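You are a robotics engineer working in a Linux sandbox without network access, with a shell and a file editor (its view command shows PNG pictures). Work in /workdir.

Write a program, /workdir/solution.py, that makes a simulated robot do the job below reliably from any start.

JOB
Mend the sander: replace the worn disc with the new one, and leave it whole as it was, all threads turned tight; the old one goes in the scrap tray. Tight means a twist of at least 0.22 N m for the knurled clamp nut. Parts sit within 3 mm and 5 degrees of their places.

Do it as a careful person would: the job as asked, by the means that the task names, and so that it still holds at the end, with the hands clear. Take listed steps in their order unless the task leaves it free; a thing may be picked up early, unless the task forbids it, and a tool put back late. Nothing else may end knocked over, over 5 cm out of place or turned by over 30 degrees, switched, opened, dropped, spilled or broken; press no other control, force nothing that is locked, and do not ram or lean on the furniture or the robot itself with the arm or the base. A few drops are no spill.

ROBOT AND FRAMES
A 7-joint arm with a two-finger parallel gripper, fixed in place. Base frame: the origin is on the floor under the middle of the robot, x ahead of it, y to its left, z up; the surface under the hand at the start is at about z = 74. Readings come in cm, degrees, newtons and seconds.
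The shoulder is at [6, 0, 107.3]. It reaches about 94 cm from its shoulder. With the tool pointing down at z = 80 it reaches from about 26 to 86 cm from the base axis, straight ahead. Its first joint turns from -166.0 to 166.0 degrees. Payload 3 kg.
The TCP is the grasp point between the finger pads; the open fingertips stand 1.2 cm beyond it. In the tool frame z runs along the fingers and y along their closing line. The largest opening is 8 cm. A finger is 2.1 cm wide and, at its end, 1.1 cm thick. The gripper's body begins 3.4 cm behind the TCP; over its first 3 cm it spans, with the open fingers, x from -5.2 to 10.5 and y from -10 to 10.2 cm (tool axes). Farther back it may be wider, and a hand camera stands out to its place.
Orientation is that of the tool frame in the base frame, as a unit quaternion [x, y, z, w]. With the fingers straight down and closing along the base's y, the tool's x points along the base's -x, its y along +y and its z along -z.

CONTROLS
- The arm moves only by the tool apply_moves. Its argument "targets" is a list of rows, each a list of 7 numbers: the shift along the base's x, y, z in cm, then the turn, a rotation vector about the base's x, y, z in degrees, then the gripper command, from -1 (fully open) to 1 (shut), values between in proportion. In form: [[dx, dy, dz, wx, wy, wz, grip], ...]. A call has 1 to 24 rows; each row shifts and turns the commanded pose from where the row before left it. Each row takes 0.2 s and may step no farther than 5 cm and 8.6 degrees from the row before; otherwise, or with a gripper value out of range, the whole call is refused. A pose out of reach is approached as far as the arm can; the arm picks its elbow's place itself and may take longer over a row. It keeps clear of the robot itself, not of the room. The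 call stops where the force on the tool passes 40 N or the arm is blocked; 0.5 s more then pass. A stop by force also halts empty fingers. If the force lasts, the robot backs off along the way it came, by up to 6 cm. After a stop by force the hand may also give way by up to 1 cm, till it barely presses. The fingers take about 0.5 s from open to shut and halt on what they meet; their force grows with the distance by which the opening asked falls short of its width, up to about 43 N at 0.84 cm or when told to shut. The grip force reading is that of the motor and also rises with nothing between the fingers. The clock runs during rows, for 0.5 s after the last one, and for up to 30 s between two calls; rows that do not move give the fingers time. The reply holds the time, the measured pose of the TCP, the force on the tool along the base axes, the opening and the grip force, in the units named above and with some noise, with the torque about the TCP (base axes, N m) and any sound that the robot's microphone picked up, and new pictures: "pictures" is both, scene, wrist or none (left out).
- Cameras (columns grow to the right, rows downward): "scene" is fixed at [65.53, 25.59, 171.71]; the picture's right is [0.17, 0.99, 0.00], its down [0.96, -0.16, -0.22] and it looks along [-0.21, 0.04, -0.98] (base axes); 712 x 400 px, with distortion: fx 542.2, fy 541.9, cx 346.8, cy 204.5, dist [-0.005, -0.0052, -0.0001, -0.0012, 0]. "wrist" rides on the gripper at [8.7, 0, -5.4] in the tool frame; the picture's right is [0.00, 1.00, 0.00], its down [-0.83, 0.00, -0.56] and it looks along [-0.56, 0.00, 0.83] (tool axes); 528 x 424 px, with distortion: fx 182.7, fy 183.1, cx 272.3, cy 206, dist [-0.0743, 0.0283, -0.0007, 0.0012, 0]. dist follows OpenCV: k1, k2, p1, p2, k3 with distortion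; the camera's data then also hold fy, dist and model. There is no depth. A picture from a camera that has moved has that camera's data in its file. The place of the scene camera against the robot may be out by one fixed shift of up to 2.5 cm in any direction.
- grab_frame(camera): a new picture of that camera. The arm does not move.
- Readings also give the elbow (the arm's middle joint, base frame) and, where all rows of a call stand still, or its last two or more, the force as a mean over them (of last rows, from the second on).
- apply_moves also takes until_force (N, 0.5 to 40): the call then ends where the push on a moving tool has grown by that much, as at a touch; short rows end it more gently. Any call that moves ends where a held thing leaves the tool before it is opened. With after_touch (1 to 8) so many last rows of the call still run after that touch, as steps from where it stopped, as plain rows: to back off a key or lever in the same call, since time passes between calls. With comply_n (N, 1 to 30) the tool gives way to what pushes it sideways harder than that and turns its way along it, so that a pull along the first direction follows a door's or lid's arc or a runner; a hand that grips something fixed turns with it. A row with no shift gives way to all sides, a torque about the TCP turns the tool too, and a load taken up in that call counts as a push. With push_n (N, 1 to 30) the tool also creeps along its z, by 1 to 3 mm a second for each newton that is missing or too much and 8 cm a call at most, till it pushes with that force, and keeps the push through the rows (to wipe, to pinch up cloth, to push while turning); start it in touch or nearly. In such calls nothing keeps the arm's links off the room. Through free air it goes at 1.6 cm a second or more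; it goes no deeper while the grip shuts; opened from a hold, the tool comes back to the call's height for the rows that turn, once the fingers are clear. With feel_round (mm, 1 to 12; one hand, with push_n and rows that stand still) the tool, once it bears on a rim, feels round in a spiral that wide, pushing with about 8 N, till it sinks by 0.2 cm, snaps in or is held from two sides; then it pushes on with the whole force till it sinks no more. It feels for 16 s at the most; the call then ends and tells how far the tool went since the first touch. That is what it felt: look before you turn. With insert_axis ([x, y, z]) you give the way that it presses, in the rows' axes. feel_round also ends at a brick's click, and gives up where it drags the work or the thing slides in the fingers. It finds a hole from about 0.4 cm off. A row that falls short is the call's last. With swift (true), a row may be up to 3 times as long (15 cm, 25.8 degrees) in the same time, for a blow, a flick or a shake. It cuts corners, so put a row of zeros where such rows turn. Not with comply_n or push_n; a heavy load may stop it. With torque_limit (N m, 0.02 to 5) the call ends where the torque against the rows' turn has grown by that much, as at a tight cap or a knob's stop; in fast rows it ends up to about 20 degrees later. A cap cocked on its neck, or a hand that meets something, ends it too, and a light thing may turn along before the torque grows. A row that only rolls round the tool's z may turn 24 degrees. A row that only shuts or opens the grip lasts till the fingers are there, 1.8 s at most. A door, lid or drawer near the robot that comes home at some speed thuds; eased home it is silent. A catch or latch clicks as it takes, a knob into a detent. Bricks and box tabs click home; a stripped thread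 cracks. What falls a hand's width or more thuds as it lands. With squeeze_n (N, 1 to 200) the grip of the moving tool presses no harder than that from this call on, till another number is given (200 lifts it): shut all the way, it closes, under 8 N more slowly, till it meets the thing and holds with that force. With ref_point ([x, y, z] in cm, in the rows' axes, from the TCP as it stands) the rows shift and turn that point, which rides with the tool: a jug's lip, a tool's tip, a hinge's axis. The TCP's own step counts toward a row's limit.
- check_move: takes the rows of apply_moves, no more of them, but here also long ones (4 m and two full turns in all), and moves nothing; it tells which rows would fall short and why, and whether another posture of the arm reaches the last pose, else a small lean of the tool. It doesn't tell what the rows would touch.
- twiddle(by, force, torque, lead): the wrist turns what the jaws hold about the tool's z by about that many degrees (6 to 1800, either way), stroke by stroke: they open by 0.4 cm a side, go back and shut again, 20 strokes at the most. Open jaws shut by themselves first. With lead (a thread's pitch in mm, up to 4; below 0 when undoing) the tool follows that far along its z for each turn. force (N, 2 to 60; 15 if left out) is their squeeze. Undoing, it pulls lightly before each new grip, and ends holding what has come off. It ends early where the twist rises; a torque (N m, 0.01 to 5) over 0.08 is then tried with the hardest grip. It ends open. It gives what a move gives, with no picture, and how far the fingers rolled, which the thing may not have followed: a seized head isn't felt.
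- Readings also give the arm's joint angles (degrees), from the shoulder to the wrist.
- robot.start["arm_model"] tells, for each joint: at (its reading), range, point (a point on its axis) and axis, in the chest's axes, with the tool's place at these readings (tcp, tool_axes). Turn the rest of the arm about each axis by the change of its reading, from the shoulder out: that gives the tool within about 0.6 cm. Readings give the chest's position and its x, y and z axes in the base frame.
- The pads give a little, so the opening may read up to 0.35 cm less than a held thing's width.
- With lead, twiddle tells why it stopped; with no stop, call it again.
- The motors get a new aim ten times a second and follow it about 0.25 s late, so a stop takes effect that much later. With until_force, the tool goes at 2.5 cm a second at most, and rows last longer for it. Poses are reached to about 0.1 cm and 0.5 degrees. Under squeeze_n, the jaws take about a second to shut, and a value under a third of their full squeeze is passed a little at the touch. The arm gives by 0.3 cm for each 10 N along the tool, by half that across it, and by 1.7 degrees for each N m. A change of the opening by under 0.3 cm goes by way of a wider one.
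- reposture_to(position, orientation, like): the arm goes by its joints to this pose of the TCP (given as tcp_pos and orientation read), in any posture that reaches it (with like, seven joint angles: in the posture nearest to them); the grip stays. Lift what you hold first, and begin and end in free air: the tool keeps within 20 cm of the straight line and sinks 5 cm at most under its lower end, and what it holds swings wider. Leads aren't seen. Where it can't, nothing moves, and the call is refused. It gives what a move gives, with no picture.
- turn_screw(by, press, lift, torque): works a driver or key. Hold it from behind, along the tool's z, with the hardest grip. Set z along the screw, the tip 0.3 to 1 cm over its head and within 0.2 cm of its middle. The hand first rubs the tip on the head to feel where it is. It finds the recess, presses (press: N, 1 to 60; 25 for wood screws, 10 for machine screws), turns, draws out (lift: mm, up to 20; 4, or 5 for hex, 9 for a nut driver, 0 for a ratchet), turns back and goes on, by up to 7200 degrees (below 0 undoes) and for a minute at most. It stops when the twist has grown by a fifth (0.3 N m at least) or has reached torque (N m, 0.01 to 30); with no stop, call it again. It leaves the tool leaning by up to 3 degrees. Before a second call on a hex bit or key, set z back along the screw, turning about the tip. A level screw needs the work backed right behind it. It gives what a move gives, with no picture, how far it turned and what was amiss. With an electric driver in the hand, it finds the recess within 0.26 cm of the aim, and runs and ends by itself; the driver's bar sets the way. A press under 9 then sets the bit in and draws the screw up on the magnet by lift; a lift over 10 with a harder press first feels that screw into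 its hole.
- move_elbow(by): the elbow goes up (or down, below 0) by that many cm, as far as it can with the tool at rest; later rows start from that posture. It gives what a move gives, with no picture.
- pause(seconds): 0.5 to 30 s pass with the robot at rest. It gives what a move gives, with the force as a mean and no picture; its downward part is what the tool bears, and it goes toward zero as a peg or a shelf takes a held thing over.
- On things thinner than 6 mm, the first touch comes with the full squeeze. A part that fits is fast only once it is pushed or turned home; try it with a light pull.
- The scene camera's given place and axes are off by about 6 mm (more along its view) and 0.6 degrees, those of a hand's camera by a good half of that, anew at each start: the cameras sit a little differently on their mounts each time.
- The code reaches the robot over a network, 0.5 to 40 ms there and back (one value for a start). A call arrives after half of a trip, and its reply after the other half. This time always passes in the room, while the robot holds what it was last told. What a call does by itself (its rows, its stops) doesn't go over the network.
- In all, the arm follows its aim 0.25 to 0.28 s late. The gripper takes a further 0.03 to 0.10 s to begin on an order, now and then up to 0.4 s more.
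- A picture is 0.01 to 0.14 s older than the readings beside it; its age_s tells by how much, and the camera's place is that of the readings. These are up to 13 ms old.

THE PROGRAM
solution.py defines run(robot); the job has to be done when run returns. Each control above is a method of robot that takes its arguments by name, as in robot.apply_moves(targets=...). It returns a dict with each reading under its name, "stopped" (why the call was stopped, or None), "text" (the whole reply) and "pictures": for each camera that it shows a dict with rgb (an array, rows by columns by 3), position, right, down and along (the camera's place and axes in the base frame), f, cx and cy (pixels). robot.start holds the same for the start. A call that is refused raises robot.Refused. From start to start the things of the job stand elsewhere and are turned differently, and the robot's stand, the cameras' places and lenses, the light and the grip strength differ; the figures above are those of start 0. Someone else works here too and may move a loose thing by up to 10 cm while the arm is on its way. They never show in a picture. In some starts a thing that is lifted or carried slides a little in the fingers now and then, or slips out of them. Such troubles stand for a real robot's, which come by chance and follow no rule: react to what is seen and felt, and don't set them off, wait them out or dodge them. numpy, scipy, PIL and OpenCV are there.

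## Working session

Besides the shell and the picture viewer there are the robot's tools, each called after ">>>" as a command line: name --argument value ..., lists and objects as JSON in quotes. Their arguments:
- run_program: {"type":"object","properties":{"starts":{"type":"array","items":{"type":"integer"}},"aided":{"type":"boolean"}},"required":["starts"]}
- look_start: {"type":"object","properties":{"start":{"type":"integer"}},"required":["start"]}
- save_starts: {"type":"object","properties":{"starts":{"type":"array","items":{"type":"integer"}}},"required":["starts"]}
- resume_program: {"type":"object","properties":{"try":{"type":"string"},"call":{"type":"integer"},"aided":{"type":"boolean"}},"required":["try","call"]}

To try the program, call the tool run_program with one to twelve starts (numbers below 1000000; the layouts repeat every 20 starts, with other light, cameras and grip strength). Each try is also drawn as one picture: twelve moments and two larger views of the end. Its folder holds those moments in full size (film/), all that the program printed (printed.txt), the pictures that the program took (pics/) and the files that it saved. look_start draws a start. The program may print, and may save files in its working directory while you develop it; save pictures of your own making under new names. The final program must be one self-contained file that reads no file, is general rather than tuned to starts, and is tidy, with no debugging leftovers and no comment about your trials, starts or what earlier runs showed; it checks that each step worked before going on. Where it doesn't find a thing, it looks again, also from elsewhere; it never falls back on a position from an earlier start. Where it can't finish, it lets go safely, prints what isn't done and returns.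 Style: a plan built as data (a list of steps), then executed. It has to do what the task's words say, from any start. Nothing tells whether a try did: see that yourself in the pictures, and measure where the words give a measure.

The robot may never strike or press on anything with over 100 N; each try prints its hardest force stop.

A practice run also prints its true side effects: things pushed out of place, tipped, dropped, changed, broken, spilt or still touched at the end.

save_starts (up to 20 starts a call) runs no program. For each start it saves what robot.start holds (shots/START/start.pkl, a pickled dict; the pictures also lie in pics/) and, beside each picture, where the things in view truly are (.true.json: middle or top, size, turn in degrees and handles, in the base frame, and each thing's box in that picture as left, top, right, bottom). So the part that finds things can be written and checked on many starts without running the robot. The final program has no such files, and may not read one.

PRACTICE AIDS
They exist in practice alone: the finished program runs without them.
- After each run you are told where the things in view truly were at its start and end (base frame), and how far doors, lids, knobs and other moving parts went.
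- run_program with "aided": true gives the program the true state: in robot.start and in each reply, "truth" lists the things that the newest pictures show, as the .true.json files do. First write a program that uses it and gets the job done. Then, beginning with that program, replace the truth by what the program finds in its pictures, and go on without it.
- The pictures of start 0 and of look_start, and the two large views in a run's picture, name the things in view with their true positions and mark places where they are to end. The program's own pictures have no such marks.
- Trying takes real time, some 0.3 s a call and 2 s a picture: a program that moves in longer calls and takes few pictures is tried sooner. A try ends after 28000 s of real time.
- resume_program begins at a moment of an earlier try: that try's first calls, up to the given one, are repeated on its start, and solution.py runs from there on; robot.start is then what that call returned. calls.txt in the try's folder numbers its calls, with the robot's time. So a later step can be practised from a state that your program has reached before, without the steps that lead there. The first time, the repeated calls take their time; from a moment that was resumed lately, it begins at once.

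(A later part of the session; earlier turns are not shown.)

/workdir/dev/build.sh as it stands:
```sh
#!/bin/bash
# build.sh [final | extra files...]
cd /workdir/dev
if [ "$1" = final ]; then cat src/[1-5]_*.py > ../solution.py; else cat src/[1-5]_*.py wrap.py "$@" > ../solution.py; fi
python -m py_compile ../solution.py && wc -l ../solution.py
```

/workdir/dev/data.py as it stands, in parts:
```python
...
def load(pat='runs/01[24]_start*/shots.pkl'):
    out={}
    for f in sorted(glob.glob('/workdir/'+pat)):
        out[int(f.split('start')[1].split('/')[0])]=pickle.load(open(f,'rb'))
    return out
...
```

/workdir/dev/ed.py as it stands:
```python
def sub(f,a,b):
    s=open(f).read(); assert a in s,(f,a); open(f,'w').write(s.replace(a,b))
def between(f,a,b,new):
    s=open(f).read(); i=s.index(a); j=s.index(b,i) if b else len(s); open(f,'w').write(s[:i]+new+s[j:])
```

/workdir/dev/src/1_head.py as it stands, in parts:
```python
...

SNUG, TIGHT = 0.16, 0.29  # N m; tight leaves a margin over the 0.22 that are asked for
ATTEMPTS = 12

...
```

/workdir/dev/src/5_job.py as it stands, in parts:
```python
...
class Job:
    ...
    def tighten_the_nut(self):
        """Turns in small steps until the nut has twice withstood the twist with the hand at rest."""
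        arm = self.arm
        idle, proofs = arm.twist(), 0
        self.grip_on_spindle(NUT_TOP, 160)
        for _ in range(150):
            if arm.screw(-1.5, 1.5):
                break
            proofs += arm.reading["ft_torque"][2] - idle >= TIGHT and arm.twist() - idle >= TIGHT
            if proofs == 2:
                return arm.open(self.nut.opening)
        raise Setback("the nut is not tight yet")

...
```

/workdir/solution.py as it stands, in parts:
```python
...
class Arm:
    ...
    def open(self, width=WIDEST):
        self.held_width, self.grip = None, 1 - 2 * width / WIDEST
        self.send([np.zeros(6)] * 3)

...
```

>>> run_program --starts '[84,85,86,87,88,89,76,78]' --aided true

```text
start 84: the program ran to its end; ended at 308 s after 402 calls; force stops 0; side effects: none; picture: runs/052_start84/film.png
truly, at the start (base frame, cm): new disc middle [18.9, 46.7, 75.4], turned -130.0 degrees; knurled clamp nut middle [38.2, 39.6, 87.1], turned -45.0 degrees; worn disc middle [38.2, 39.6, 84.8], turned -45.0 degrees; scrap tray top [51.6, 24.8, 74.4], turned -45.0 degrees
truly, at the end (base frame, cm): new disc middle [18.9, 46.7, 75.4], turned -130.0 degrees; knurled clamp nut middle [38.2, 39.6, 87.1], turned -70.0 degrees; worn disc middle [38.2, 39.6, 84.8], turned -45.0 degrees; scrap tray top [51.6, 24.8, 74.4], turned -45.0 degrees; scrap tray middle [51.6, 24.8, 77.0], turned -45.0 degrees
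Done: the new disc is on, the nut is tight and the worn disc is in the scrap tray.
f 29.9 TIGHTEN 0.07/0.01@1 -0.01/0.04@3 0.04/0.04@4 0.03/0.03@6 0.11/0.06@7 0.13/0.05@9 0.04/0.04@10 0.21/0.08@11 0.26/0.05@12 0.27/0.11@14 0.21/0.15@15 0.35/0.19@16 0.32/0.23@18 0.45/0.21@19 0.35/0.23@20 0.41/0.23@21 0.43/0.25@21 0.52/0.16@22 0.48/0.19@22 0.34/0.18@22 0.35/0.16@23 0.37/0.10@23 0.21/0.09@23 0.22/0.06@23 0.28/0.07@23 0.11/0.07@23 0.21/0.12@23 0.11/-0.05@23 0.13/-0.03@23 0.17/0.01@23 0.10/-0.12@23 0.10/-0.09@23 -0.03/-0.15@23 -0.08/-0.16@23 0.05/-0.07@23 0.33/0.08@23 0.47/0.21@23 0.48/0.26@23 0.40/0.26@24 0.38/0.26@24 0.38/0.19@24 0.34/0.23@25 0.33/0.15@25 0.33/0.18@25 0.23/0.10@25 0.25/0.10@25 0.24/0.05@25 0.21/0.02@25 0.14/-0.01@25 0.08/-0.01@25 0.13/-0.05@25 0.20/-0.06@25 0.15/-0.06@25 0.06/-0.15@25 -0.03/-0.20@25 -0.03/-0.03@25 0.18/0.10@25 0.45/0.19@25 0.44/0.20@25 0.50/0.31@25

start 85: the program ran to its end; ended at 303 s after 401 calls; force stops 0; side effects: none; picture: runs/052_start85/film.png
truly, at the start (base frame, cm): new disc middle [41.2, 59.4, 75.4], turned -133.0 degrees; knurled clamp nut middle [52.3, 39.6, 87.1], turned -45.0 degrees; worn disc middle [52.3, 39.6, 84.8], turned -45.0 degrees; scrap tray top [65.8, 24.8, 74.4], turned -45.0 degrees
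truly, at the end (base frame, cm): new disc middle [41.2, 59.4, 75.4], turned -133.0 degrees; knurled clamp nut middle [52.3, 39.6, 87.1], turned -70.0 degrees; worn disc middle [52.3, 39.6, 84.8], turned -45.0 degrees; scrap tray top [65.8, 24.8, 74.4], turned -45.0 degrees; scrap tray middle [65.8, 24.8, 77.0], turned -45.0 degrees
Done: the new disc is on, the nut is tight and the worn disc is in the scrap tray.
f 37.2 TIGHTEN 0.11/-0.01@2 0.01/0.06@4 -0.05/0.07@5 0.14/0.08@6 0.20/0.05@8 0.15/0.07@9 0.19/0.14@11 0.28/0.15@13 0.27/0.07@14 0.20/0.14@15 0.40/0.23@16 0.38/0.10@17 0.20/0.18@17 0.21/0.10@17 0.21/0.13@17 0.22/0.06@18 0.13/0.07@18 0.15/0.05@18 0.13/-0.01@18 0.17/-0.03@18 0.11/-0.06@18 0.05/-0.11@17 0.03/-0.13@17 0.03/-0.14@17 0.23/0.05@17 0.21/0.12@18 0.36/0.14@18 0.36/0.23@20 0.52/0.28@21 0.55/0.34@21 0.38/0.28@22 0.57/0.29@22 0.45/0.22@23 0.44/0.20@23 0.27/0.13@23 0.33/0.19@23 0.33/0.17@23 0.20/0.13@23 0.32/0.07@23 0.22/0.10@23 0.12/0.01@23 0.15/0.02@23 0.10/-0.05@23 0.14/-0.02@23 0.09/-0.16@23 -0.02/-0.13@23 -0.17/-0.12@23 0.16/-0.01@23 0.30/0.02@23 0.44/0.24@23 0.48/0.30@23 0.50/0.32@24 0.40/0.30@24 0.35/0.20@24 0.39/0.24@25 0.24/0.16@25 0.37/0.09@25 0.39/0.20@25 0.30/0.14@25 0.22/0.13@25

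start 86: the program ran to its end; ended at 305 s after 401 calls; force stops 0; side effects: none; picture: runs/052_start86/film.png
truly, at the start (base frame, cm): new disc middle [47.7, 48.0, 75.4], turned -28.0 degrees; knurled clamp nut middle [55.9, 36.1, 87.1], turned -45.0 degrees; worn disc middle [55.9, 36.1, 84.8], turned -45.0 degrees; scrap tray top [69.3, 21.2, 74.4], turned -45.0 degrees
truly, at the end (base frame, cm): new disc middle [47.7, 48.0, 75.4], turned -28.0 degrees; knurled clamp nut middle [55.9, 36.1, 87.1], turned -70.0 degrees; worn disc middle [55.9, 36.1, 84.8], turned -45.0 degrees; scrap tray middle [69.3, 21.2, 77.0], turned -45.0 degrees
Done: the new disc is on, the nut is tight and the worn disc is in the scrap tray.
f 37.8 TIGHTEN 0.06/-0.00@2 -0.03/0.04@3 0.02/0.04@5 0.13/0.02@6 0.15/0.04@7 0.22/0.03@9 0.23/0.06@10 0.17/0.04@11 0.27/0.10@13 0.12/0.10@14 0.19/0.06@14 0.17/0.08@14 0.07/0.03@14 0.18/0.03@14 0.05/-0.02@14 0.05/-0.07@14 0.02/-0.12@14 -0.03/-0.10@14 0.03/-0.06@14 0.27/0.10@14 0.35/0.12@15 0.35/0.09@16 0.38/0.13@17 0.30/0.21@18 0.47/0.23@19 0.49/0.25@20 0.37/0.32@21 0.46/0.23@22 0.42/0.33@22 0.44/0.27@22 0.44/0.21@23 0.27/0.15@23 0.28/0.13@23 0.34/0.12@23 0.27/0.09@23 0.33/0.13@23 0.20/0.04@23 0.17/0.04@23 0.16/-0.02@23 0.12/-0.04@23 0.08/-0.07@23 -0.01/-0.13@23 -0.01/-0.18@23 -0.16/-0.19@22 0.07/-0.08@22 0.28/0.11@22 0.37/0.24@23 0.43/0.29@23 0.44/0.36@23 0.52/0.25@24 0.37/0.25@24 0.45/0.21@24 0.42/0.13@24 0.38/0.20@25 0.34/0.11@25 0.29/0.11@25 0.32/0.12@25 0.29/0.04@25 0.18/-0.02@25 0.17/0.02@25

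start 87: the program ran to its end; ended at 302 s after 401 calls; force stops 0; side effects: none; picture: runs/052_start87/film.png
truly, at the start (base frame, cm): new disc middle [41.6, 59.5, 75.4], turned -2.0 degrees; knurled clamp nut middle [48.8, 43.1, 87.1], turned -45.0 degrees; worn disc middle [48.8, 43.1, 84.8], turned -45.0 degrees; scrap tray top [62.2, 28.3, 74.4], turned -45.0 degrees; scrap tray middle [62.2, 28.3, 77.0], turned -45.0 degrees
truly, at the end (base frame, cm): new disc middle [41.6, 59.5, 75.4], turned -2.0 degrees; knurled clamp nut middle [48.8, 43.1, 87.1], turned -72.0 degrees; worn disc middle [48.8, 43.1, 84.8], turned -45.0 degrees; scrap tray top [62.2, 28.3, 74.4], turned -45.0 degrees; scrap tray middle [62.2, 28.3, 77.0], turned -45.0 degrees
Done: the new disc is on, the nut is tight and the worn disc is in the scrap tray.
f 40.2 TIGHTEN 0.02/0.07@3 0.11/0.10@5 0.14/0.08@7 0.18/0.09@9 0.19/0.09@10 0.13/0.15@12 0.10/0.23@14 0.36/0.23@15 0.38/0.12@16 0.42/0.24@18 0.28/0.25@19 0.34/0.25@20 0.43/0.30@21 0.48/0.31@22 0.49/0.31@23 0.50/0.25@23 0.41/0.27@23 0.39/0.17@23 0.36/0.11@24 0.32/0.21@24 0.23/0.07@24 0.30/0.09@24 0.21/0.07@24 0.28/0.12@24 0.11/0.04@24 -0.04/-0.05@24 0.13/-0.05@24 0.02/-0.08@24 -0.06/-0.20@24 -0.16/-0.24@23 -0.06/-0.18@23 0.19/0.03@23 0.32/0.20@23 0.37/0.27@23 0.44/0.33@24 0.44/0.27@24 0.44/0.27@25 0.31/0.24@25 0.45/0.24@25 0.44/0.21@25 0.31/0.19@25 0.24/0.12@25 0.15/0.07@26 0.21/0.09@26 0.20/0.05@26 0.07/-0.04@26 0.09/-0.03@26 0.04/-0.07@25 0.02/-0.13@25 -0.02/-0.14@25 -0.08/-0.23@25 -0.09/-0.21@25 0.12/-0.02@25 0.31/0.10@25 0.53/0.27@25 0.59/0.29@26 0.46/0.31@26 0.59/0.38@26 0.32/0.12@26 0.36/0.18@27

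start 88: the program ran to its end; ended at 306 s after 402 calls; force stops 0; side effects: none; picture: runs/052_start88/film.png
truly, at the start (base frame, cm): new disc middle [34.3, 37.5, 75.4], turned 35.0 degrees; knurled clamp nut middle [48.8, 29.0, 87.1], turned -45.0 degrees; worn disc middle [48.8, 29.0, 84.8], turned -45.0 degrees; scrap tray top [62.2, 14.2, 74.4], turned -45.0 degrees
truly, at the end (base frame, cm): new disc middle [34.3, 37.5, 75.4], turned 35.0 degrees; knurled clamp nut middle [48.8, 29.0, 87.1], turned -70.0 degrees; worn disc middle [48.8, 29.0, 84.8], turned -45.0 degrees; scrap tray top [62.2, 14.2, 74.4], turned -45.0 degrees; scrap tray middle [62.2, 14.2, 77.0], turned -45.0 degrees
Done: the new disc is on, the nut is tight and the worn disc is in the scrap tray.
f 32.2 TIGHTEN 0.03/-0.00@2 0.09/0.04@3 0.04/0.03@5 0.13/0.07@6 0.10/0.05@8 0.13/0.07@9 0.20/0.10@10 0.10/0.11@12 0.16/0.11@13 0.20/0.05@13 0.18/0.09@13 0.15/0.05@13 0.19/0.05@13 0.14/0.04@13 0.10/-0.00@13 -0.03/-0.06@13 -0.09/-0.09@13 0.07/0.10@13 0.18/0.20@14 0.22/0.18@15 0.29/0.12@16 0.46/0.19@17 0.33/0.21@19 0.32/0.18@20 0.40/0.25@20 0.43/0.26@21 0.34/0.24@21 0.46/0.21@22 0.39/0.19@22 0.36/0.16@22 0.30/0.16@22 0.31/0.11@22 0.30/0.16@23 0.28/0.14@23 0.17/0.06@23 0.22/0.07@23 0.13/-0.02@23 0.11/-0.01@23 0.18/-0.04@23 0.14/-0.02@23 0.09/-0.10@23 0.00/-0.13@22 -0.08/-0.10@22 0.11/0.00@22 0.30/0.19@22 0.37/0.20@23 0.39/0.28@23 0.31/0.24@23 0.41/0.25@24 0.34/0.21@24 0.40/0.20@24 0.26/0.14@24 0.19/0.11@24 0.20/0.10@24 0.25/0.15@25 0.27/0.09@25 0.08/-0.01@25 0.16/-0.01@25 0.15/-0.06@25 0.03/-0.07@25

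start 89: the program ran to its end; ended at 306 s after 401 calls; force stops 0; side effects: none; picture: runs/052_start89/film.png
truly, at the start (base frame, cm): new disc middle [38.8, 53.9, 75.4], turned 169.0 degrees; knurled clamp nut middle [45.3, 39.6, 87.1], turned -45.0 degrees; worn disc middle [45.3, 39.6, 84.8], turned -45.0 degrees; scrap tray top [58.7, 24.7, 74.4], turned -45.0 degrees
truly, at the end (base frame, cm): new disc middle [38.8, 53.9, 75.4], turned 169.0 degrees; knurled clamp nut middle [45.3, 39.6, 87.1], turned -72.0 degrees; worn disc middle [45.3, 39.6, 84.8], turned -45.0 degrees; scrap tray top [58.7, 24.7, 74.4], turned -45.0 degrees; scrap tray middle [58.7, 24.7, 77.0], turned -45.0 degrees
Done: the new disc is on, the nut is tight and the worn disc is in the scrap tray.
f 40.2 TIGHTEN 0.12/0.04@2 0.12/0.08@4 0.13/0.08@6 0.14/0.10@7 0.12/0.10@9 0.12/0.11@10 0.20/0.14@12 0.33/0.22@14 0.19/0.20@15 0.38/0.24@17 0.26/0.22@19 0.44/0.36@20 0.53/0.41@21 0.57/0.34@22 0.44/0.31@23 0.49/0.30@23 0.48/0.26@24 0.41/0.23@24 0.42/0.26@24 0.45/0.25@24 0.24/0.20@24 0.32/0.17@24 0.20/0.14@25 0.27/0.11@25 0.29/0.07@25 0.16/0.06@25 0.08/0.03@25 0.14/-0.05@25 0.14/-0.10@24 0.02/-0.15@24 -0.02/-0.17@24 0.19/-0.02@24 0.16/0.08@24 0.38/0.24@24 0.52/0.36@25 0.55/0.38@25 0.54/0.34@26 0.46/0.32@26 0.40/0.28@26 0.44/0.26@26 0.39/0.22@27 0.29/0.19@27 0.31/0.17@27 0.25/0.12@27 0.29/0.11@27 0.20/0.07@27 0.21/-0.03@27 0.08/-0.01@27 0.16/-0.04@27 0.05/-0.08@27 0.08/-0.16@27 -0.13/-0.18@26 -0.14/-0.16@26 0.17/0.01@26 0.32/0.11@26 0.38/0.35@26 0.45/0.36@27 0.45/0.36@27 0.44/0.24@27 0.36/0.24@27

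start 76: the program ran to its end; ended at 304 s after 402 calls; force stops 0; side effects: none; picture: runs/052_start76/film.png
truly, at the start (base frame, cm): new disc middle [53.8, 50.9, 75.4], turned -175.0 degrees; knurled clamp nut middle [52.3, 32.5, 87.1], turned -45.0 degrees; worn disc middle [52.3, 32.5, 84.8], turned -45.0 degrees; scrap tray top [65.8, 17.7, 74.4], turned -45.0 degrees
truly, at the end (base frame, cm): new disc middle [53.8, 50.9, 75.4], turned -175.0 degrees; knurled clamp nut middle [52.3, 32.5, 87.1], turned -70.0 degrees; worn disc middle [52.3, 32.5, 84.8], turned -45.0 degrees; scrap tray top [65.8, 17.7, 74.4], turned -45.0 degrees; scrap tray middle [65.8, 17.7, 77.0], turned -45.0 degrees
Done: the new disc is on, the nut is tight and the worn disc is in the scrap tray.
f 34.4 TIGHTEN 0.05/-0.05@1 0.10/-0.04@3 0.13/-0.03@5 0.07/0.08@6 0.05/0.05@7 -0.02/-0.00@9 0.14/0.02@10 0.22/0.08@11 0.15/0.07@12 0.15/0.02@12 0.18/-0.05@12 0.10/0.01@13 0.14/-0.12@12 0.03/-0.02@12 -0.02/-0.19@12 0.00/-0.03@12 0.04/-0.07@12 0.25/-0.03@12 0.18/0.09@13 0.18/0.12@14 0.15/0.14@15 0.39/0.14@17 0.29/0.16@18 0.28/0.24@19 0.38/0.26@20 0.43/0.27@21 0.28/0.20@21 0.30/0.26@22 0.41/0.21@22 0.41/0.20@22 0.20/0.15@22 0.31/0.15@23 0.30/0.15@23 0.28/0.13@23 0.18/0.09@23 0.18/0.07@23 0.27/-0.00@23 0.14/-0.04@23 0.00/-0.10@23 0.06/-0.07@23 0.10/-0.04@23 -0.08/-0.14@23 -0.02/-0.18@22 0.00/-0.07@22 0.26/0.08@22 0.40/0.23@23 0.53/0.26@23 0.44/0.19@23 0.53/0.28@24 0.46/0.23@24 0.37/0.17@24 0.40/0.20@25 0.30/0.18@25 0.29/0.18@25 0.25/0.06@25 0.20/0.13@25 0.14/0.09@25 0.16/0.08@25 0.27/-0.02@25 0.14/0.04@25

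start 78: the program ran to its end; ended at 319 s after 402 calls; force stops 0; side effects: none; picture: runs/052_start78/film.png
truly, at the start (base frame, cm): new disc middle [48.1, 60.1, 75.4], turned 55.0 degrees; knurled clamp nut middle [55.9, 43.1, 87.1], turned -45.0 degrees; worn disc middle [55.9, 43.1, 84.8], turned -45.0 degrees; scrap tray top [69.3, 28.3, 74.4], turned -45.0 degrees
truly, at the end (base frame, cm): new disc middle [48.1, 60.1, 75.4], turned 55.0 degrees; knurled clamp nut middle [55.9, 43.1, 87.1], turned -70.0 degrees; worn disc middle [55.9, 43.1, 84.8], turned -45.0 degrees; scrap tray top [69.3, 28.3, 74.4], turned -45.0 degrees; scrap tray middle [69.3, 28.3, 77.0], turned -45.0 degrees
Done: the new disc is on, the nut is tight and the worn disc is in the scrap tray.
f 30.8 TIGHTEN 0.02/-0.03@2 0.06/-0.05@3 0.13/0.02@5 0.03/0.04@6 0.04/0.11@8 0.16/0.04@9 0.22/0.05@11 0.06/0.13@12 0.12/0.05@13 0.16/0.04@15 0.17/0.13@16 0.30/0.18@17 0.30/0.11@17 0.24/0.10@17 0.22/0.07@17 0.13/0.11@17 0.28/0.00@17 0.12/0.03@18 0.11/-0.06@18 -0.06/-0.09@18 0.15/0.04@18 0.10/-0.11@17 0.06/-0.12@17 0.05/-0.11@17 0.11/0.01@17 0.24/0.11@17 0.39/0.14@18 0.43/0.18@19 0.42/0.20@20 0.47/0.22@21 0.39/0.25@21 0.39/0.22@22 0.38/0.21@22 0.42/0.18@22 0.29/0.15@22 0.29/0.15@23 0.32/0.13@23 0.27/0.08@23 0.25/0.07@23 0.14/0.02@23 0.20/0.04@23 0.15/-0.01@23 0.21/-0.03@23 0.14/-0.07@23 0.04/-0.08@23 0.01/-0.18@23 -0.00/-0.12@23 -0.03/-0.11@22 0.19/0.06@22 0.28/0.16@23 0.37/0.30@23 0.48/0.23@24 0.44/0.32@24 0.47/0.22@24 0.41/0.23@24 0.38/0.25@25 0.35/0.10@25 0.29/0.15@25 0.28/0.09@25 0.32/0.12@25
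```

```bash
cd /workdir; python - <<'EOF'
import numpy as np,glob
for thr,n in((.29,2),(.25,3),(.25,4),(.26,4)):
  for bias in(-.03,0,.03):
    out=[]
    for f in sorted(glob.glob('runs/052_*/tight.npy')):
        d=np.load(f); ok=(d[:,1]+bias>=thr)&(d[:,2:6].mean(1)+bias>=thr); c=np.cumsum(ok); i=np.argmax(c>=n)
        out.append('%2.0f°/%2d'%(d[i,0],i+1) if c[-1]>=n else '  >60 ')
    print(thr,n,'bias %+.2f'%bias,*out)
d=np.concatenate([np.load(f)[:22] for f in glob.glob('runs/052_*/tight.npy')]); 
for a in range(2,24,3):
    m=[]
    for f in glob.glob('runs/052_*/tight.npy'):
        x=np.load(f); mv=np.r_[True,np.diff(x[:,0])>=1]; m+=list(x[mv&(abs(x[:,0]-a)<=1),1])
    print(a,'deg: twist that moved the nut %.2f'%np.mean(m),len(m))
EOF
cd dev/src; python - <<'EOF'
exec(open('../ed.py').read())
sub('1_head.py','''SNUG, TIGHT = 0.16, 0.29  # N m; tight leaves a margin over the 0.22 that are asked for
''','''SNUG, TIGHT = 0.16, 0.25  # N m; tight leaves a margin over the 0.22 that are asked for
''')
sub('5_job.py','until the nut has twice withstood the twist','until the nut has four times withstood the twist')
sub('5_job.py','if proofs == 2:','if proofs == 4:')
EOF
cd /workdir; dev/build.sh final; rm -rf __pycache__; md5sum solution.py
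```

```text
0.29 2 bias -0.03   >60    >60    >60    >60  22°/29 26°/58   >60  21°/13
0.29 2 bias +0.00   >60  24°/53   >60  22°/32 22°/29 22°/14   >60  21°/13
0.29 2 bias +0.03 22°/28 24°/53 24°/39 21°/30 22°/29 22°/14   >60  21°/13
0.25 3 bias -0.03   >60    >60    >60  22°/31 23°/48 23°/15   >60  22°/14
0.25 3 bias +0.00 22°/28 25°/56 24°/39 22°/31 22°/30 21°/13 23°/47 22°/14
0.25 3 bias +0.03 21°/26 23°/51 21°/16 21°/29 21°/27 19°/11 21°/27 20°/12
0.25 4 bias -0.03   >60    >60    >60  22°/32 23°/49 24°/35   >60  23°/15
0.25 4 bias +0.00 23°/47   >60  24°/40 22°/32 23°/48 22°/14   >60  23°/15
0.25 4 bias +0.03 22°/28 24°/52 21°/17 21°/30 22°/28 20°/12 23°/47 21°/13
0.26 4 bias -0.03   >60    >60    >60  24°/52   >60  24°/35   >60  23°/15
0.26 4 bias +0.00   >60    >60    >60  22°/32 23°/48 23°/17   >60  23°/15
0.26 4 bias +0.03 22°/28 24°/53 23°/38 21°/30 22°/28 20°/12 23°/47 22°/14
2 deg: twist that moved the nut 0.05 13
5 deg: twist that moved the nut 0.08 16
8 deg: twist that moved the nut 0.13 16
11 deg: twist that moved the nut 0.17 17
14 deg: twist that moved the nut 0.21 21
17 deg: twist that moved the nut 0.33 20
20 deg: twist that moved the nut 0.40 23
23 deg: twist that moved the nut 0.42 29
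1300 ../solution.py
5f9011dbc5c9ac2f433f16bb267632fe  solution.py
```

```bash
cd /workdir/dev/src; python - <<'EOF'
exec(open('../ed.py').read())
sub('1_head.py','SNUG, TIGHT = 0.16, 0.25','SNUG, TIGHT = 0.16, 0.29')
sub('5_job.py','until the nut has four times withstood the twist','until the nut has twice withstood the twist')
sub('5_job.py','if proofs == 4:','if proofs == 2:')
EOF
cd /workdir; dev/build.sh final; rm -rf __pycache__; diff solution.py dev/final_043.py; md5sum solution.py; cp solution.py dev/final_053.py
python - <<'EOF'
import ast,re
src=open('/workdir/solution.py').read(); t=ast.parse(src)
names=set()
for n in ast.walk(t):
    if isinstance(n,(ast.FunctionDef,ast.ClassDef)): names.add(n.name)
for n in t.body:
    if isinstance(n,ast.Assign):
        for x in ast.walk(n.targets[0]):
            if isinstance(x,ast.Name): names.add(x.id)
print('used once only:',[n for n in names if len(re.findall(r'\b'+n+r'\b',src))<2])
print([l for l in src.split('\n') if 'print(' in l])
EOF
```

```text
1300 ../solution.py
575,576c575
<     body = min(box_distance(local, (-5.2, 10.5), (-10.2, 10.2), (-25, -3.4)),
<                3 * (position[2] - body_depth(axes) - BENCH) + 2)
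---
>     body = min(box_distance(local, (-5.2, 10.5), (-10.2, 10.2), (-25, -3.4)), 3 * (position[2] - body_depth(axes) - BENCH) + 2)
579,580c578
<                   box_distance(local, (-1.2, 1.2), (-half, half + 2.4), (-3.4, -0.6)),
<                   position[2] + (tips @ axes[2]).min() - BENCH)
---
>                   box_distance(local, (-1.2, 1.2), (-half, half + 2.4), (-3.4, -0.6)), position[2] + (tips @ axes[2]).min() - BENCH)
d6babd34bc7bcea65d456891a0edf595  solution.py
used once only: []
['            print(f"While trying to {title}: {setback}.")', '            print(f"While freeing the hand: {setback}.")', '            print("Not done: " + "; ".join(title for title, _ in PLAN[index:]) + ".")', '    print("Done: the new disc is on, the nut is tight and the worn disc is in the scrap tray.")']
```

>>> run_program --starts '[90,91,92,93,94,95,96,97,98,99,100,101]'

```text
start 90: the program ran to its end; ended at 621 s after 342 calls; force stops 0; side effects: none; picture: runs/053_start90/film.png
truly, at the start (base frame, cm): new disc middle [35.7, 60.5, 75.4], turned 157.0 degrees; knurled clamp nut middle [45.2, 46.7, 87.1], turned -45.0 degrees; worn disc middle [45.2, 46.7, 84.8], turned -45.0 degrees; scrap tray top [58.7, 31.8, 74.4], turned -45.0 degrees
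truly, at the end (base frame, cm): new disc middle [45.3, 46.7, 84.8], turned 157.0 degrees; knurled clamp nut middle [45.2, 46.7, 87.1], turned 88.0 degrees; worn disc middle [58.9, 31.9, 75.8], turned -96.0 degrees; scrap tray top [58.7, 31.8, 74.4], turned -45.0 degrees; scrap tray middle [58.7, 31.8, 77.0], turned -45.0 degrees
Done: the new disc is on, the nut is tight and the worn disc is in the scrap tray.

start 91: the program ran to its end; ended at 625 s after 352 calls; force stops 0; side effects: head disc worn was dropped, not set down; picture: runs/053_start91/film.png
truly, at the start (base frame, cm): new disc middle [35.7, 51.8, 75.4], turned -40.0 degrees; knurled clamp nut middle [45.3, 32.5, 87.1], turned -45.0 degrees; worn disc middle [45.3, 32.5, 84.8], turned -45.0 degrees; scrap tray top [58.7, 17.7, 74.4], turned -45.0 degrees; scrap tray middle [58.7, 17.7, 77.0], turned -45.0 degrees
truly, at the end (base frame, cm): new disc middle [45.3, 32.5, 84.8], turned -39.0 degrees; knurled clamp nut middle [45.3, 32.5, 87.1], turned 153.0 degrees; worn disc middle [58.4, 18.3, 75.8], turned 178.0 degrees; scrap tray top [59.1, 17.2, 74.4], turned -45.0 degrees; scrap tray middle [59.1, 17.2, 77.0], turned -45.0 degrees
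While trying to put the worn disc into the scrap tray: it slipped out of the fingers.
While trying to put the worn disc into the scrap tray: it slipped out of the fingers.
Done: the new disc is on, the nut is tight and the worn disc is in the scrap tray.

start 92: the program ran to its end; ended at 587 s after 292 calls; force stops 0; side effects: none; picture: runs/053_start92/film.png
truly, at the start (base frame, cm): new disc middle [22.7, 42.0, 75.4], turned -105.0 degrees; knurled clamp nut middle [45.2, 32.5, 87.1], turned -45.0 degrees; worn disc middle [45.2, 32.5, 84.8], turned -45.0 degrees; scrap tray top [58.7, 17.7, 74.4], turned -45.0 degrees
truly, at the end (base frame, cm): new disc middle [45.3, 32.5, 84.8], turned -109.0 degrees; knurled clamp nut middle [45.2, 32.5, 87.1], turned 155.0 degrees; worn disc middle [59.0, 17.3, 75.8], turned -86.0 degrees; scrap tray top [58.7, 17.7, 74.4], turned -45.0 degrees; scrap tray middle [58.7, 17.7, 77.0], turned -45.0 degrees
Done: the new disc is on, the nut is tight and the worn disc is in the scrap tray.

start 93: the program ran to its end; ended at 633 s after 345 calls; force stops 0; side effects: none; picture: runs/053_start93/film.png
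truly, at the start (base frame, cm): new disc middle [34.8, 51.1, 75.4], turned -89.0 degrees; knurled clamp nut middle [48.8, 43.1, 87.1], turned -45.0 degrees; worn disc middle [48.8, 43.1, 84.8], turned -45.0 degrees; scrap tray top [62.2, 28.3, 74.4], turned -45.0 degrees; scrap tray middle [62.2, 28.3, 77.0], turned -45.0 degrees
truly, at the end (base frame, cm): new disc middle [48.7, 43.1, 84.8], turned -88.0 degrees; knurled clamp nut middle [48.8, 43.1, 87.1], turned 164.0 degrees; worn disc middle [62.4, 28.1, 75.8], turned -92.0 degrees; scrap tray top [62.2, 28.3, 74.4], turned -45.0 degrees; scrap tray middle [62.2, 28.3, 77.0], turned -45.0 degrees
While trying to fit the new disc: the new disc is not where it was.
Done: the new disc is on, the nut is tight and the worn disc is in the scrap tray.

start 94: the program ran to its end; ended at 551 s after 280 calls; force stops 0; side effects: none; picture: runs/053_start94/film.png
truly, at the start (base frame, cm): new disc middle [32.2, 50.6, 75.4], turned 83.0 degrees; knurled clamp nut middle [45.3, 39.6, 87.1], turned -45.0 degrees; worn disc middle [45.3, 39.6, 84.8], turned -45.0 degrees; scrap tray top [58.7, 24.7, 74.4], turned -45.0 degrees
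truly, at the end (base frame, cm): new disc middle [45.2, 39.6, 84.8], turned 83.0 degrees; knurled clamp nut middle [45.3, 39.6, 87.1], turned 165.0 degrees; worn disc middle [58.9, 24.4, 75.8], turned -92.0 degrees; scrap tray top [58.7, 24.7, 74.4], turned -45.0 degrees; scrap tray middle [58.7, 24.7, 77.0], turned -45.0 degrees
Done: the new disc is on, the nut is tight and the worn disc is in the scrap tray.

start 95: the program ran to its end; ended at 390 s after 225 calls; force stops 0; side effects: none; picture: runs/053_start95/film.png
truly, at the start (base frame, cm): new disc middle [37.5, -4.9, 75.4], turned 76.0 degrees; knurled clamp nut middle [50.0, -9.0, 87.1], turned -90.0 degrees; worn disc middle [50.0, -9.0, 84.8], turned -90.0 degrees; scrap tray top [49.0, -29.0, 74.4], turned -90.0 degrees; scrap tray middle [49.0, -29.0, 77.0], turned -90.0 degrees
truly, at the end (base frame, cm): new disc middle [37.5, -4.9, 75.4], turned 76.0 degrees; worn disc middle [49.2, -19.9, 81.3], turned -106.0 degrees; scrap tray middle [49.0, -29.0, 77.0], turned -90.0 degrees
While trying to take off the clamp nut and lay it on the bench: it slipped out of the fingers.
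While trying to put the worn disc into the scrap tray: it slipped out of the fingers.
While trying to put the worn disc into the scrap tray: there is no room to turn the worn disc over.
While trying to put the worn disc into the scrap tray: there is no room to turn the worn disc over.
While trying to put the worn disc into the scrap tray: there is no room to turn the worn disc over.
Not done: put the worn disc into the scrap tray; fit the new disc; screw the clamp nut on; tighten the clamp nut; take the hand away and look the sander over.

start 96: the program ran to its end; ended at 581 s after 304 calls; force stops 0; side effects: none; picture: runs/053_start96/film.png
truly, at the start (base frame, cm): new disc middle [53.8, 50.9, 75.4], turned -175.0 degrees; knurled clamp nut middle [52.3, 32.5, 87.1], turned -45.0 degrees; worn disc middle [52.3, 32.5, 84.8], turned -45.0 degrees; scrap tray top [65.8, 17.7, 74.4], turned -45.0 degrees
truly, at the end (base frame, cm): new disc middle [52.3, 32.5, 84.8], turned -174.0 degrees; knurled clamp nut middle [52.3, 32.5, 87.1], turned -174.0 degrees; worn disc middle [66.2, 17.4, 75.8], turned -81.0 degrees; scrap tray top [65.8, 17.7, 74.4], turned -45.0 degrees; scrap tray middle [65.8, 17.7, 77.0], turned -45.0 degrees
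Done: the new disc is on, the nut is tight and the worn disc is in the scrap tray.

start 97: the program ran to its end; ended at 619 s after 329 calls; force stops 0; side effects: none; picture: runs/053_start97/film.png
truly, at the start (base frame, cm): new disc middle [21.3, 37.5, 75.4], turned 99.0 degrees; knurled clamp nut middle [38.2, 32.5, 87.1], turned -45.0 degrees; worn disc middle [38.2, 32.5, 84.8], turned -45.0 degrees; scrap tray top [51.6, 17.7, 74.4], turned -45.0 degrees; scrap tray middle [51.6, 17.7, 77.0], turned -45.0 degrees
truly, at the end (base frame, cm): new disc middle [38.2, 32.5, 84.8], turned 102.0 degrees; knurled clamp nut middle [38.2, 32.5, 87.1], turned 166.0 degrees; worn disc middle [52.1, 17.6, 75.8], turned -91.0 degrees; scrap tray top [51.6, 17.7, 74.4], turned -45.0 degrees; scrap tray middle [51.6, 17.7, 77.0], turned -45.0 degrees
While trying to fit the new disc: the new disc is not where it was.
Done: the new disc is on, the nut is tight and the worn disc is in the scrap tray.

start 98: the program ran to its end; ended at 737 s after 474 calls; force stops 0; side effects: none; picture: runs/053_start98/film.png
truly, at the start (base frame, cm): new disc middle [48.1, 60.1, 75.4], turned 55.0 degrees; knurled clamp nut middle [55.9, 43.1, 87.1], turned -45.0 degrees; worn disc middle [55.9, 43.1, 84.8], turned -45.0 degrees; scrap tray top [69.3, 28.3, 74.4], turned -45.0 degrees
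truly, at the end (base frame, cm): new disc middle [55.9, 43.2, 84.8], turned 55.0 degrees; knurled clamp nut middle [55.9, 43.1, 87.1], turned 150.0 degrees; worn disc middle [69.5, 28.0, 75.8], turned -88.0 degrees; scrap tray top [69.3, 28.3, 74.4], turned -45.0 degrees; scrap tray middle [69.3, 28.3, 77.0], turned -45.0 degrees
While trying to screw the clamp nut on: it slipped out of the fingers.
Done: the new disc is on, the nut is tight and the worn disc is in the scrap tray.

start 99: the program ran to its end; ended at 614 s after 334 calls; force stops 0; side effects: none; picture: runs/053_start99/film.png
truly, at the start (base frame, cm): new disc middle [32.9, 49.0, 75.4], turned -51.0 degrees; knurled clamp nut middle [48.8, 43.1, 87.1], turned -45.0 degrees; worn disc middle [48.8, 43.1, 84.8], turned -45.0 degrees; scrap tray top [62.2, 28.3, 74.4], turned -45.0 degrees
truly, at the end (base frame, cm): new disc middle [48.8, 43.1, 84.8], turned -50.0 degrees; knurled clamp nut middle [48.8, 43.1, 87.1], turned 164.0 degrees; worn disc middle [62.4, 28.1, 75.8], turned -91.0 degrees; scrap tray top [62.2, 28.3, 74.4], turned -45.0 degrees; scrap tray middle [62.2, 28.3, 77.0], turned -45.0 degrees
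Done: the new disc is on, the nut is tight and the worn disc is in the scrap tray.

start 100: the program ran to its end; ended at 703 s after 451 calls; force stops 0; side effects: none; picture: runs/053_start100/film.png
truly, at the start (base frame, cm): new disc middle [48.7, 47.2, 75.4], turned -78.0 degrees; knurled clamp nut middle [55.9, 36.1, 87.1], turned -45.0 degrees; worn disc middle [55.9, 36.1, 84.8], turned -45.0 degrees; scrap tray top [69.3, 21.2, 74.4], turned -45.0 degrees
truly, at the end (base frame, cm): new disc middle [55.8, 36.0, 84.8], turned -82.0 degrees; knurled clamp nut middle [55.9, 36.1, 87.1], turned 154.0 degrees; worn disc middle [69.4, 21.0, 75.8], turned -82.0 degrees; scrap tray top [69.3, 21.2, 74.4], turned -45.0 degrees; scrap tray middle [69.3, 21.2, 77.0], turned -45.0 degrees
Done: the new disc is on, the nut is tight and the worn disc is in the scrap tray.

start 101: the program ran to its end; ended at 601 s after 307 calls; force stops 1, the hardest at 40 N; side effects: none; picture: runs/053_start101/film.png
truly, at the start (base frame, cm): new disc middle [52.7, 65.9, 75.4], turned 55.0 degrees; knurled clamp nut middle [52.3, 46.7, 87.1], turned -45.0 degrees; worn disc middle [52.3, 46.7, 84.8], turned -45.0 degrees; scrap tray top [65.8, 31.8, 74.4], turned -45.0 degrees
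truly, at the end (base frame, cm): new disc middle [52.4, 46.6, 84.8], turned 59.0 degrees; knurled clamp nut middle [52.3, 46.7, 87.1], turned 176.0 degrees; worn disc middle [66.0, 31.7, 75.8], turned -92.0 degrees; scrap tray top [65.8, 31.8, 74.4], turned -45.0 degrees; scrap tray middle [65.8, 31.8, 77.0], turned -45.0 degrees
Done: the new disc is on, the nut is tight and the worn disc is in the scrap tray.
```

View /workdir/runs/053_start95/film.png

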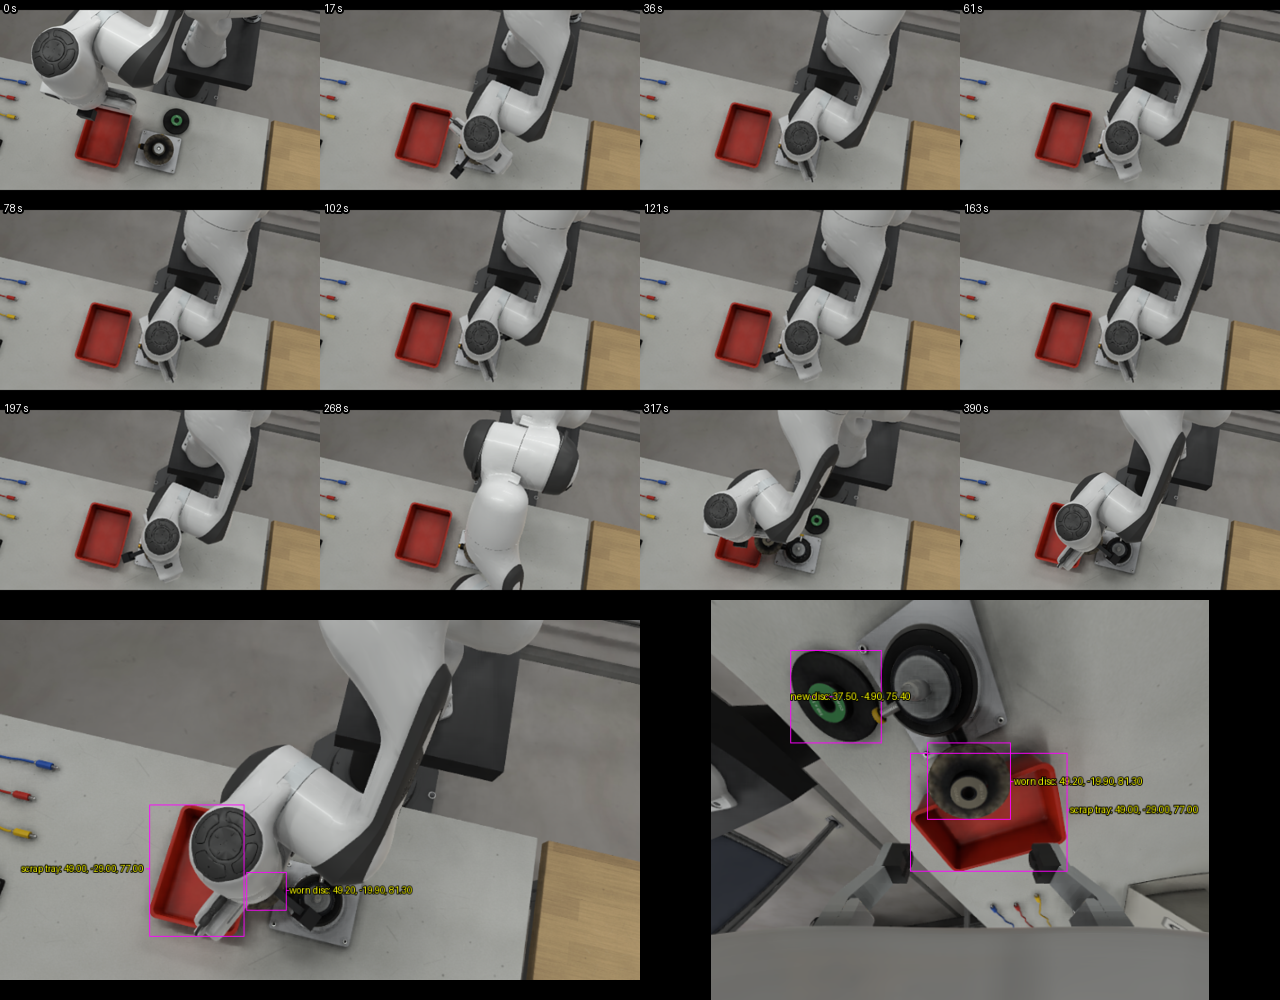

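View /workdir/runs/053_start91/film.png

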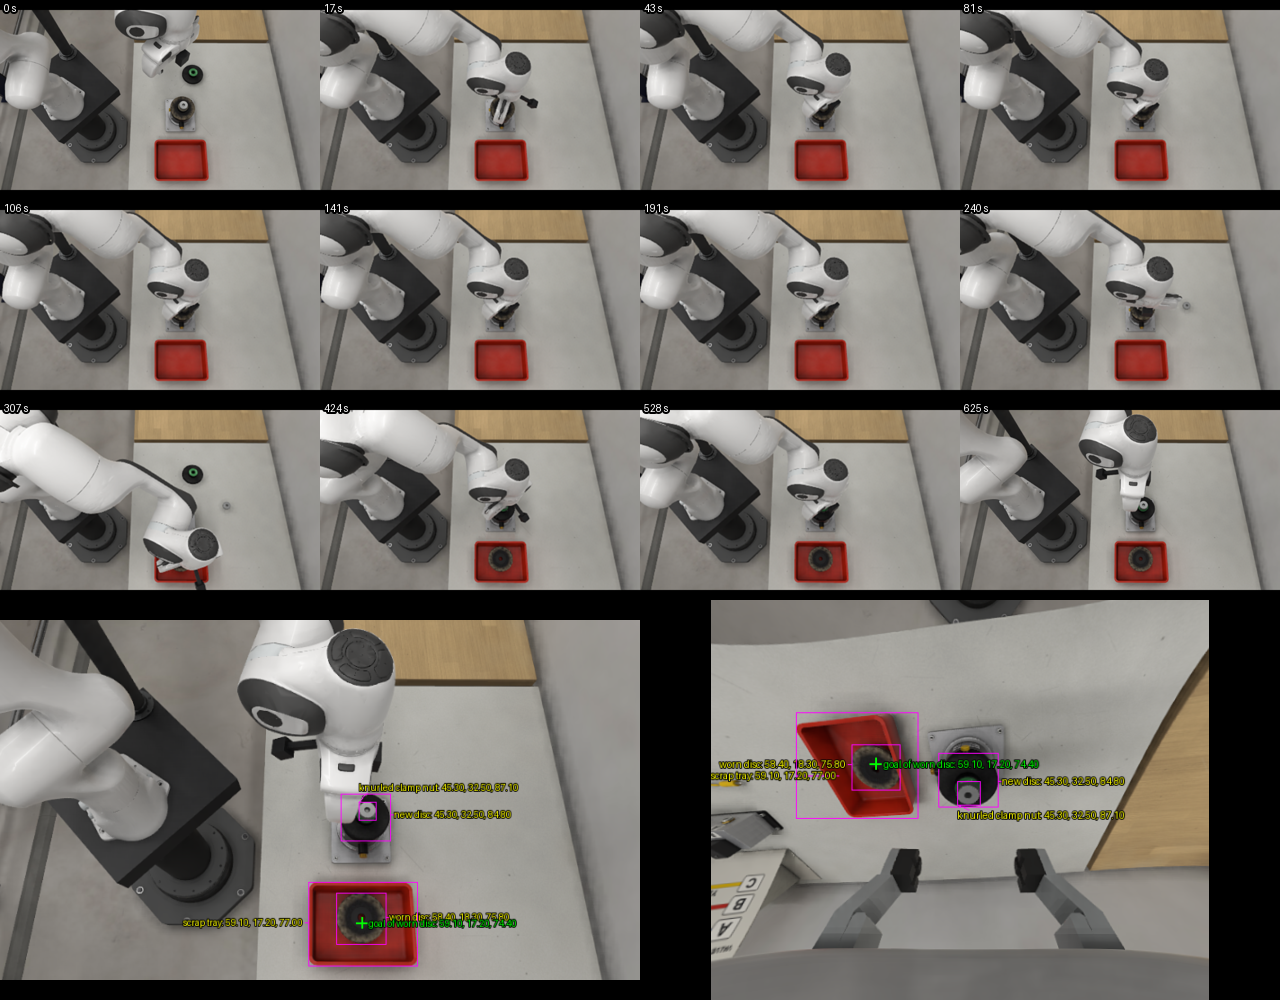

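```bash
cd /workdir/runs; ls 053_start95/pics | grep png | tr '\n' ' '; echo; ls 053_start91/pics | grep png | tr '\n' ' '; echo; ls -la */rec.pkl | awk '{print $5/1e6, $9}' | tr '\n' ';' | fold -w 200; echo; ls ../dev
```

```text
000_scene.png 000_wrist.png 001_scene.png 003_wrist.png 006_wrist.png 008_wrist.png 011_wrist.png 013_wrist.png 127_wrist.png 130_wrist.png 132_wrist.png 134_wrist.png 136_wrist.png 138_wrist.png 140_wrist.png 143_wrist.png 145_wrist.png 147_wrist.png 149_wrist.png 151_wrist.png 153_wrist.png 155_wrist.png 160_wrist.png 162_wrist.png 187_wrist.png 189_wrist.png 202_wrist.png 204_wrist.png 206_wrist.png 208_wrist.png 210_wrist.png 213_wrist.png 215_wrist.png 217_wrist.png 219_wrist.png 221_wrist.png 223_wrist.png 225_wrist.png 227_wrist.png 229_wrist.png 233_wrist.png 235_wrist.png 237_wrist.png 239_wrist.png 241_wrist.png 243_wrist.png 245_wrist.png 248_wrist.png 251_wrist.png 253_wrist.png 255_wrist.png 257_wrist.png 259_wrist.png 261_wrist.png 
000_scene.png 000_wrist.png 001_scene.png 003_wrist.png 006_wrist.png 008_wrist.png 011_wrist.png 013_wrist.png 134_wrist.png 136_wrist.png 149_wrist.png 151_wrist.png 153_wrist.png 155_wrist.png 157_wrist.png 159_wrist.png 161_wrist.png 164_wrist.png 166_wrist.png 168_wrist.png 170_wrist.png 172_wrist.png 174_wrist.png 176_wrist.png 179_wrist.png 181_wrist.png 197_wrist.png 199_wrist.png 201_wrist.png 203_wrist.png 205_wrist.png 208_wrist.png 210_wrist.png 212_wrist.png 214_wrist.png 216_wrist.png 218_wrist.png 220_wrist.png 222_wrist.png 225_wrist.png 227_wrist.png 229_wrist.png 246_wrist.png 248_wrist.png 250_wrist.png 398_wrist.png 
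16.3503 015_start20/rec.pkl;37.2454 015_start21/rec.pkl;31.2275 017_start22/rec.pkl;40.6475 017_start24/rec.pkl;35.2657 019_start26/rec.pkl;33.2189 019_start28/rec.pkl;30.5284 019_start29/rec.pkl;35.2
661 019_start30/rec.pkl;35.2644 019_start31/rec.pkl;16.3247 020_start32/rec.pkl;16.3247 020_start33/rec.pkl;16.3247 020_start34/rec.pkl;19.0237 020_start35/rec.pkl;12.2916 023_start36/rec.pkl;12.2916 
023_start37/rec.pkl;12.2916 023_start38/rec.pkl;19.0317 023_start39/rec.pkl;13.636 023_start41/rec.pkl;12.2916 023_start42/rec.pkl;16.3349 023_start43/rec.pkl;12.2916 023_start44/rec.pkl;12.2916 023_s
tart45/rec.pkl;19.0317 023_start46/rec.pkl;16.3349 023_start47/rec.pkl;12.9638 025_start48/rec.pkl;21.0504 025_start49/rec.pkl;26.4474 025_start50/rec.pkl;12.9638 025_start51/rec.pkl;12.9638 025_start
52/rec.pkl;22.4029 025_start53/rec.pkl;12.9638 025_start54/rec.pkl;31.836 025_start55/rec.pkl;12.9638 025_start56/rec.pkl;12.9638 025_start57/rec.pkl;12.9638 025_start58/rec.pkl;12.9638 025_start59/re
c.pkl;26.49 026_start36/rec.pkl;27.8356 026_start37/rec.pkl;21.0893 026_start38/rec.pkl;35.9203 026_start41/rec.pkl;21.0882 026_start42/rec.pkl;27.837 026_start44/rec.pkl;21.0879 026_start45/rec.pkl;2
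1.0884 026_start48/rec.pkl;26.4904 027_start36/rec.pkl;21.0894 027_start38/rec.pkl;21.0888 027_start45/rec.pkl;19.7251 028_start38/rec.pkl;32.5472 028_start42/rec.pkl;36.3983 029_start36/rec.pkl;18.36
88 030_start51/rec.pkl;3.9e-05 031_start51/rec.pkl;23.7712 032_start36/rec.pkl;37.2661 032_start49/rec.pkl;36.583 032_start51/rec.pkl;24.9506 034_start38/rec.pkl;12.812 034_start45/rec.pkl;12.8124 034
_start49/rec.pkl;30.3518 034_start52/rec.pkl;39.9146 035_start49/rec.pkl;27.1274 044_start62/rec.pkl;25.782 044_start67/rec.pkl;21.0615 044_start68/rec.pkl;25.7818 044_start71/rec.pkl;14.9979 049_star
t72/rec.pkl;25.7819 049_start73/rec.pkl;14.9978 049_start74/rec.pkl;21.0641 049_start75/rec.pkl;14.9966 049_start76/rec.pkl;14.9979 049_start77/rec.pkl;14.9973 049_start78/rec.pkl;14.9972 049_start79/
rec.pkl;14.9979 049_start80/rec.pkl;16.3436 049_start81/rec.pkl;14.997 049_start82/rec.pkl;25.7832 049_start83/rec.pkl;27.1299 050_start84/rec.pkl;14.997 050_start85/rec.pkl;14.9971 050_start86/rec.pk
l;14.997 050_start87/rec.pkl;43.9799 050_start88/rec.pkl;14.9972 050_start89/rec.pkl;4.21992 051_start84/rec.pkl;4.21992 051_start85/rec.pkl;4.21992 051_start86/rec.pkl;4.22007 051_start87/rec.pkl;4.2
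1992 051_start88/rec.pkl;4.21992 051_start89/rec.pkl;4.21992 052_start76/rec.pkl;4.21992 052_start78/rec.pkl;4.21992 052_start84/rec.pkl;4.21992 052_start85/rec.pkl;4.21992 052_start86/rec.pkl;4.22007
 052_start87/rec.pkl;4.21992 052_start88/rec.pkl;4.21992 052_start89/rec.pkl;
build.sh
data.py
e1.py
e10.py
e2.py
e3.py
e4.py
e5.py
e6.py
e7.py
e8.py
e9.py
ed.py
final_043.py
final_053.py
geo.py
lg.sh
lib.py
m043.png
mk.sh
rec.py
sc0.png
sc1.png
sc2.png
sc3.png
sheet.py
src
src_bak_027
src_bak_032
src_bak_038
src_bak_042
t1.py
t2.py
t3.py
t4.py
t5.py
t6.py
t7.py
t8.py
v.png
v2.png
v3.png
vis.py
wrap.py
x1.py
x10.py
x11.py
x12.py
x13.py
x14.py
x15.py
x2.py
x3.py
x4.py
x5.py
x6.py
x7.py
x8.py
x9.py
```

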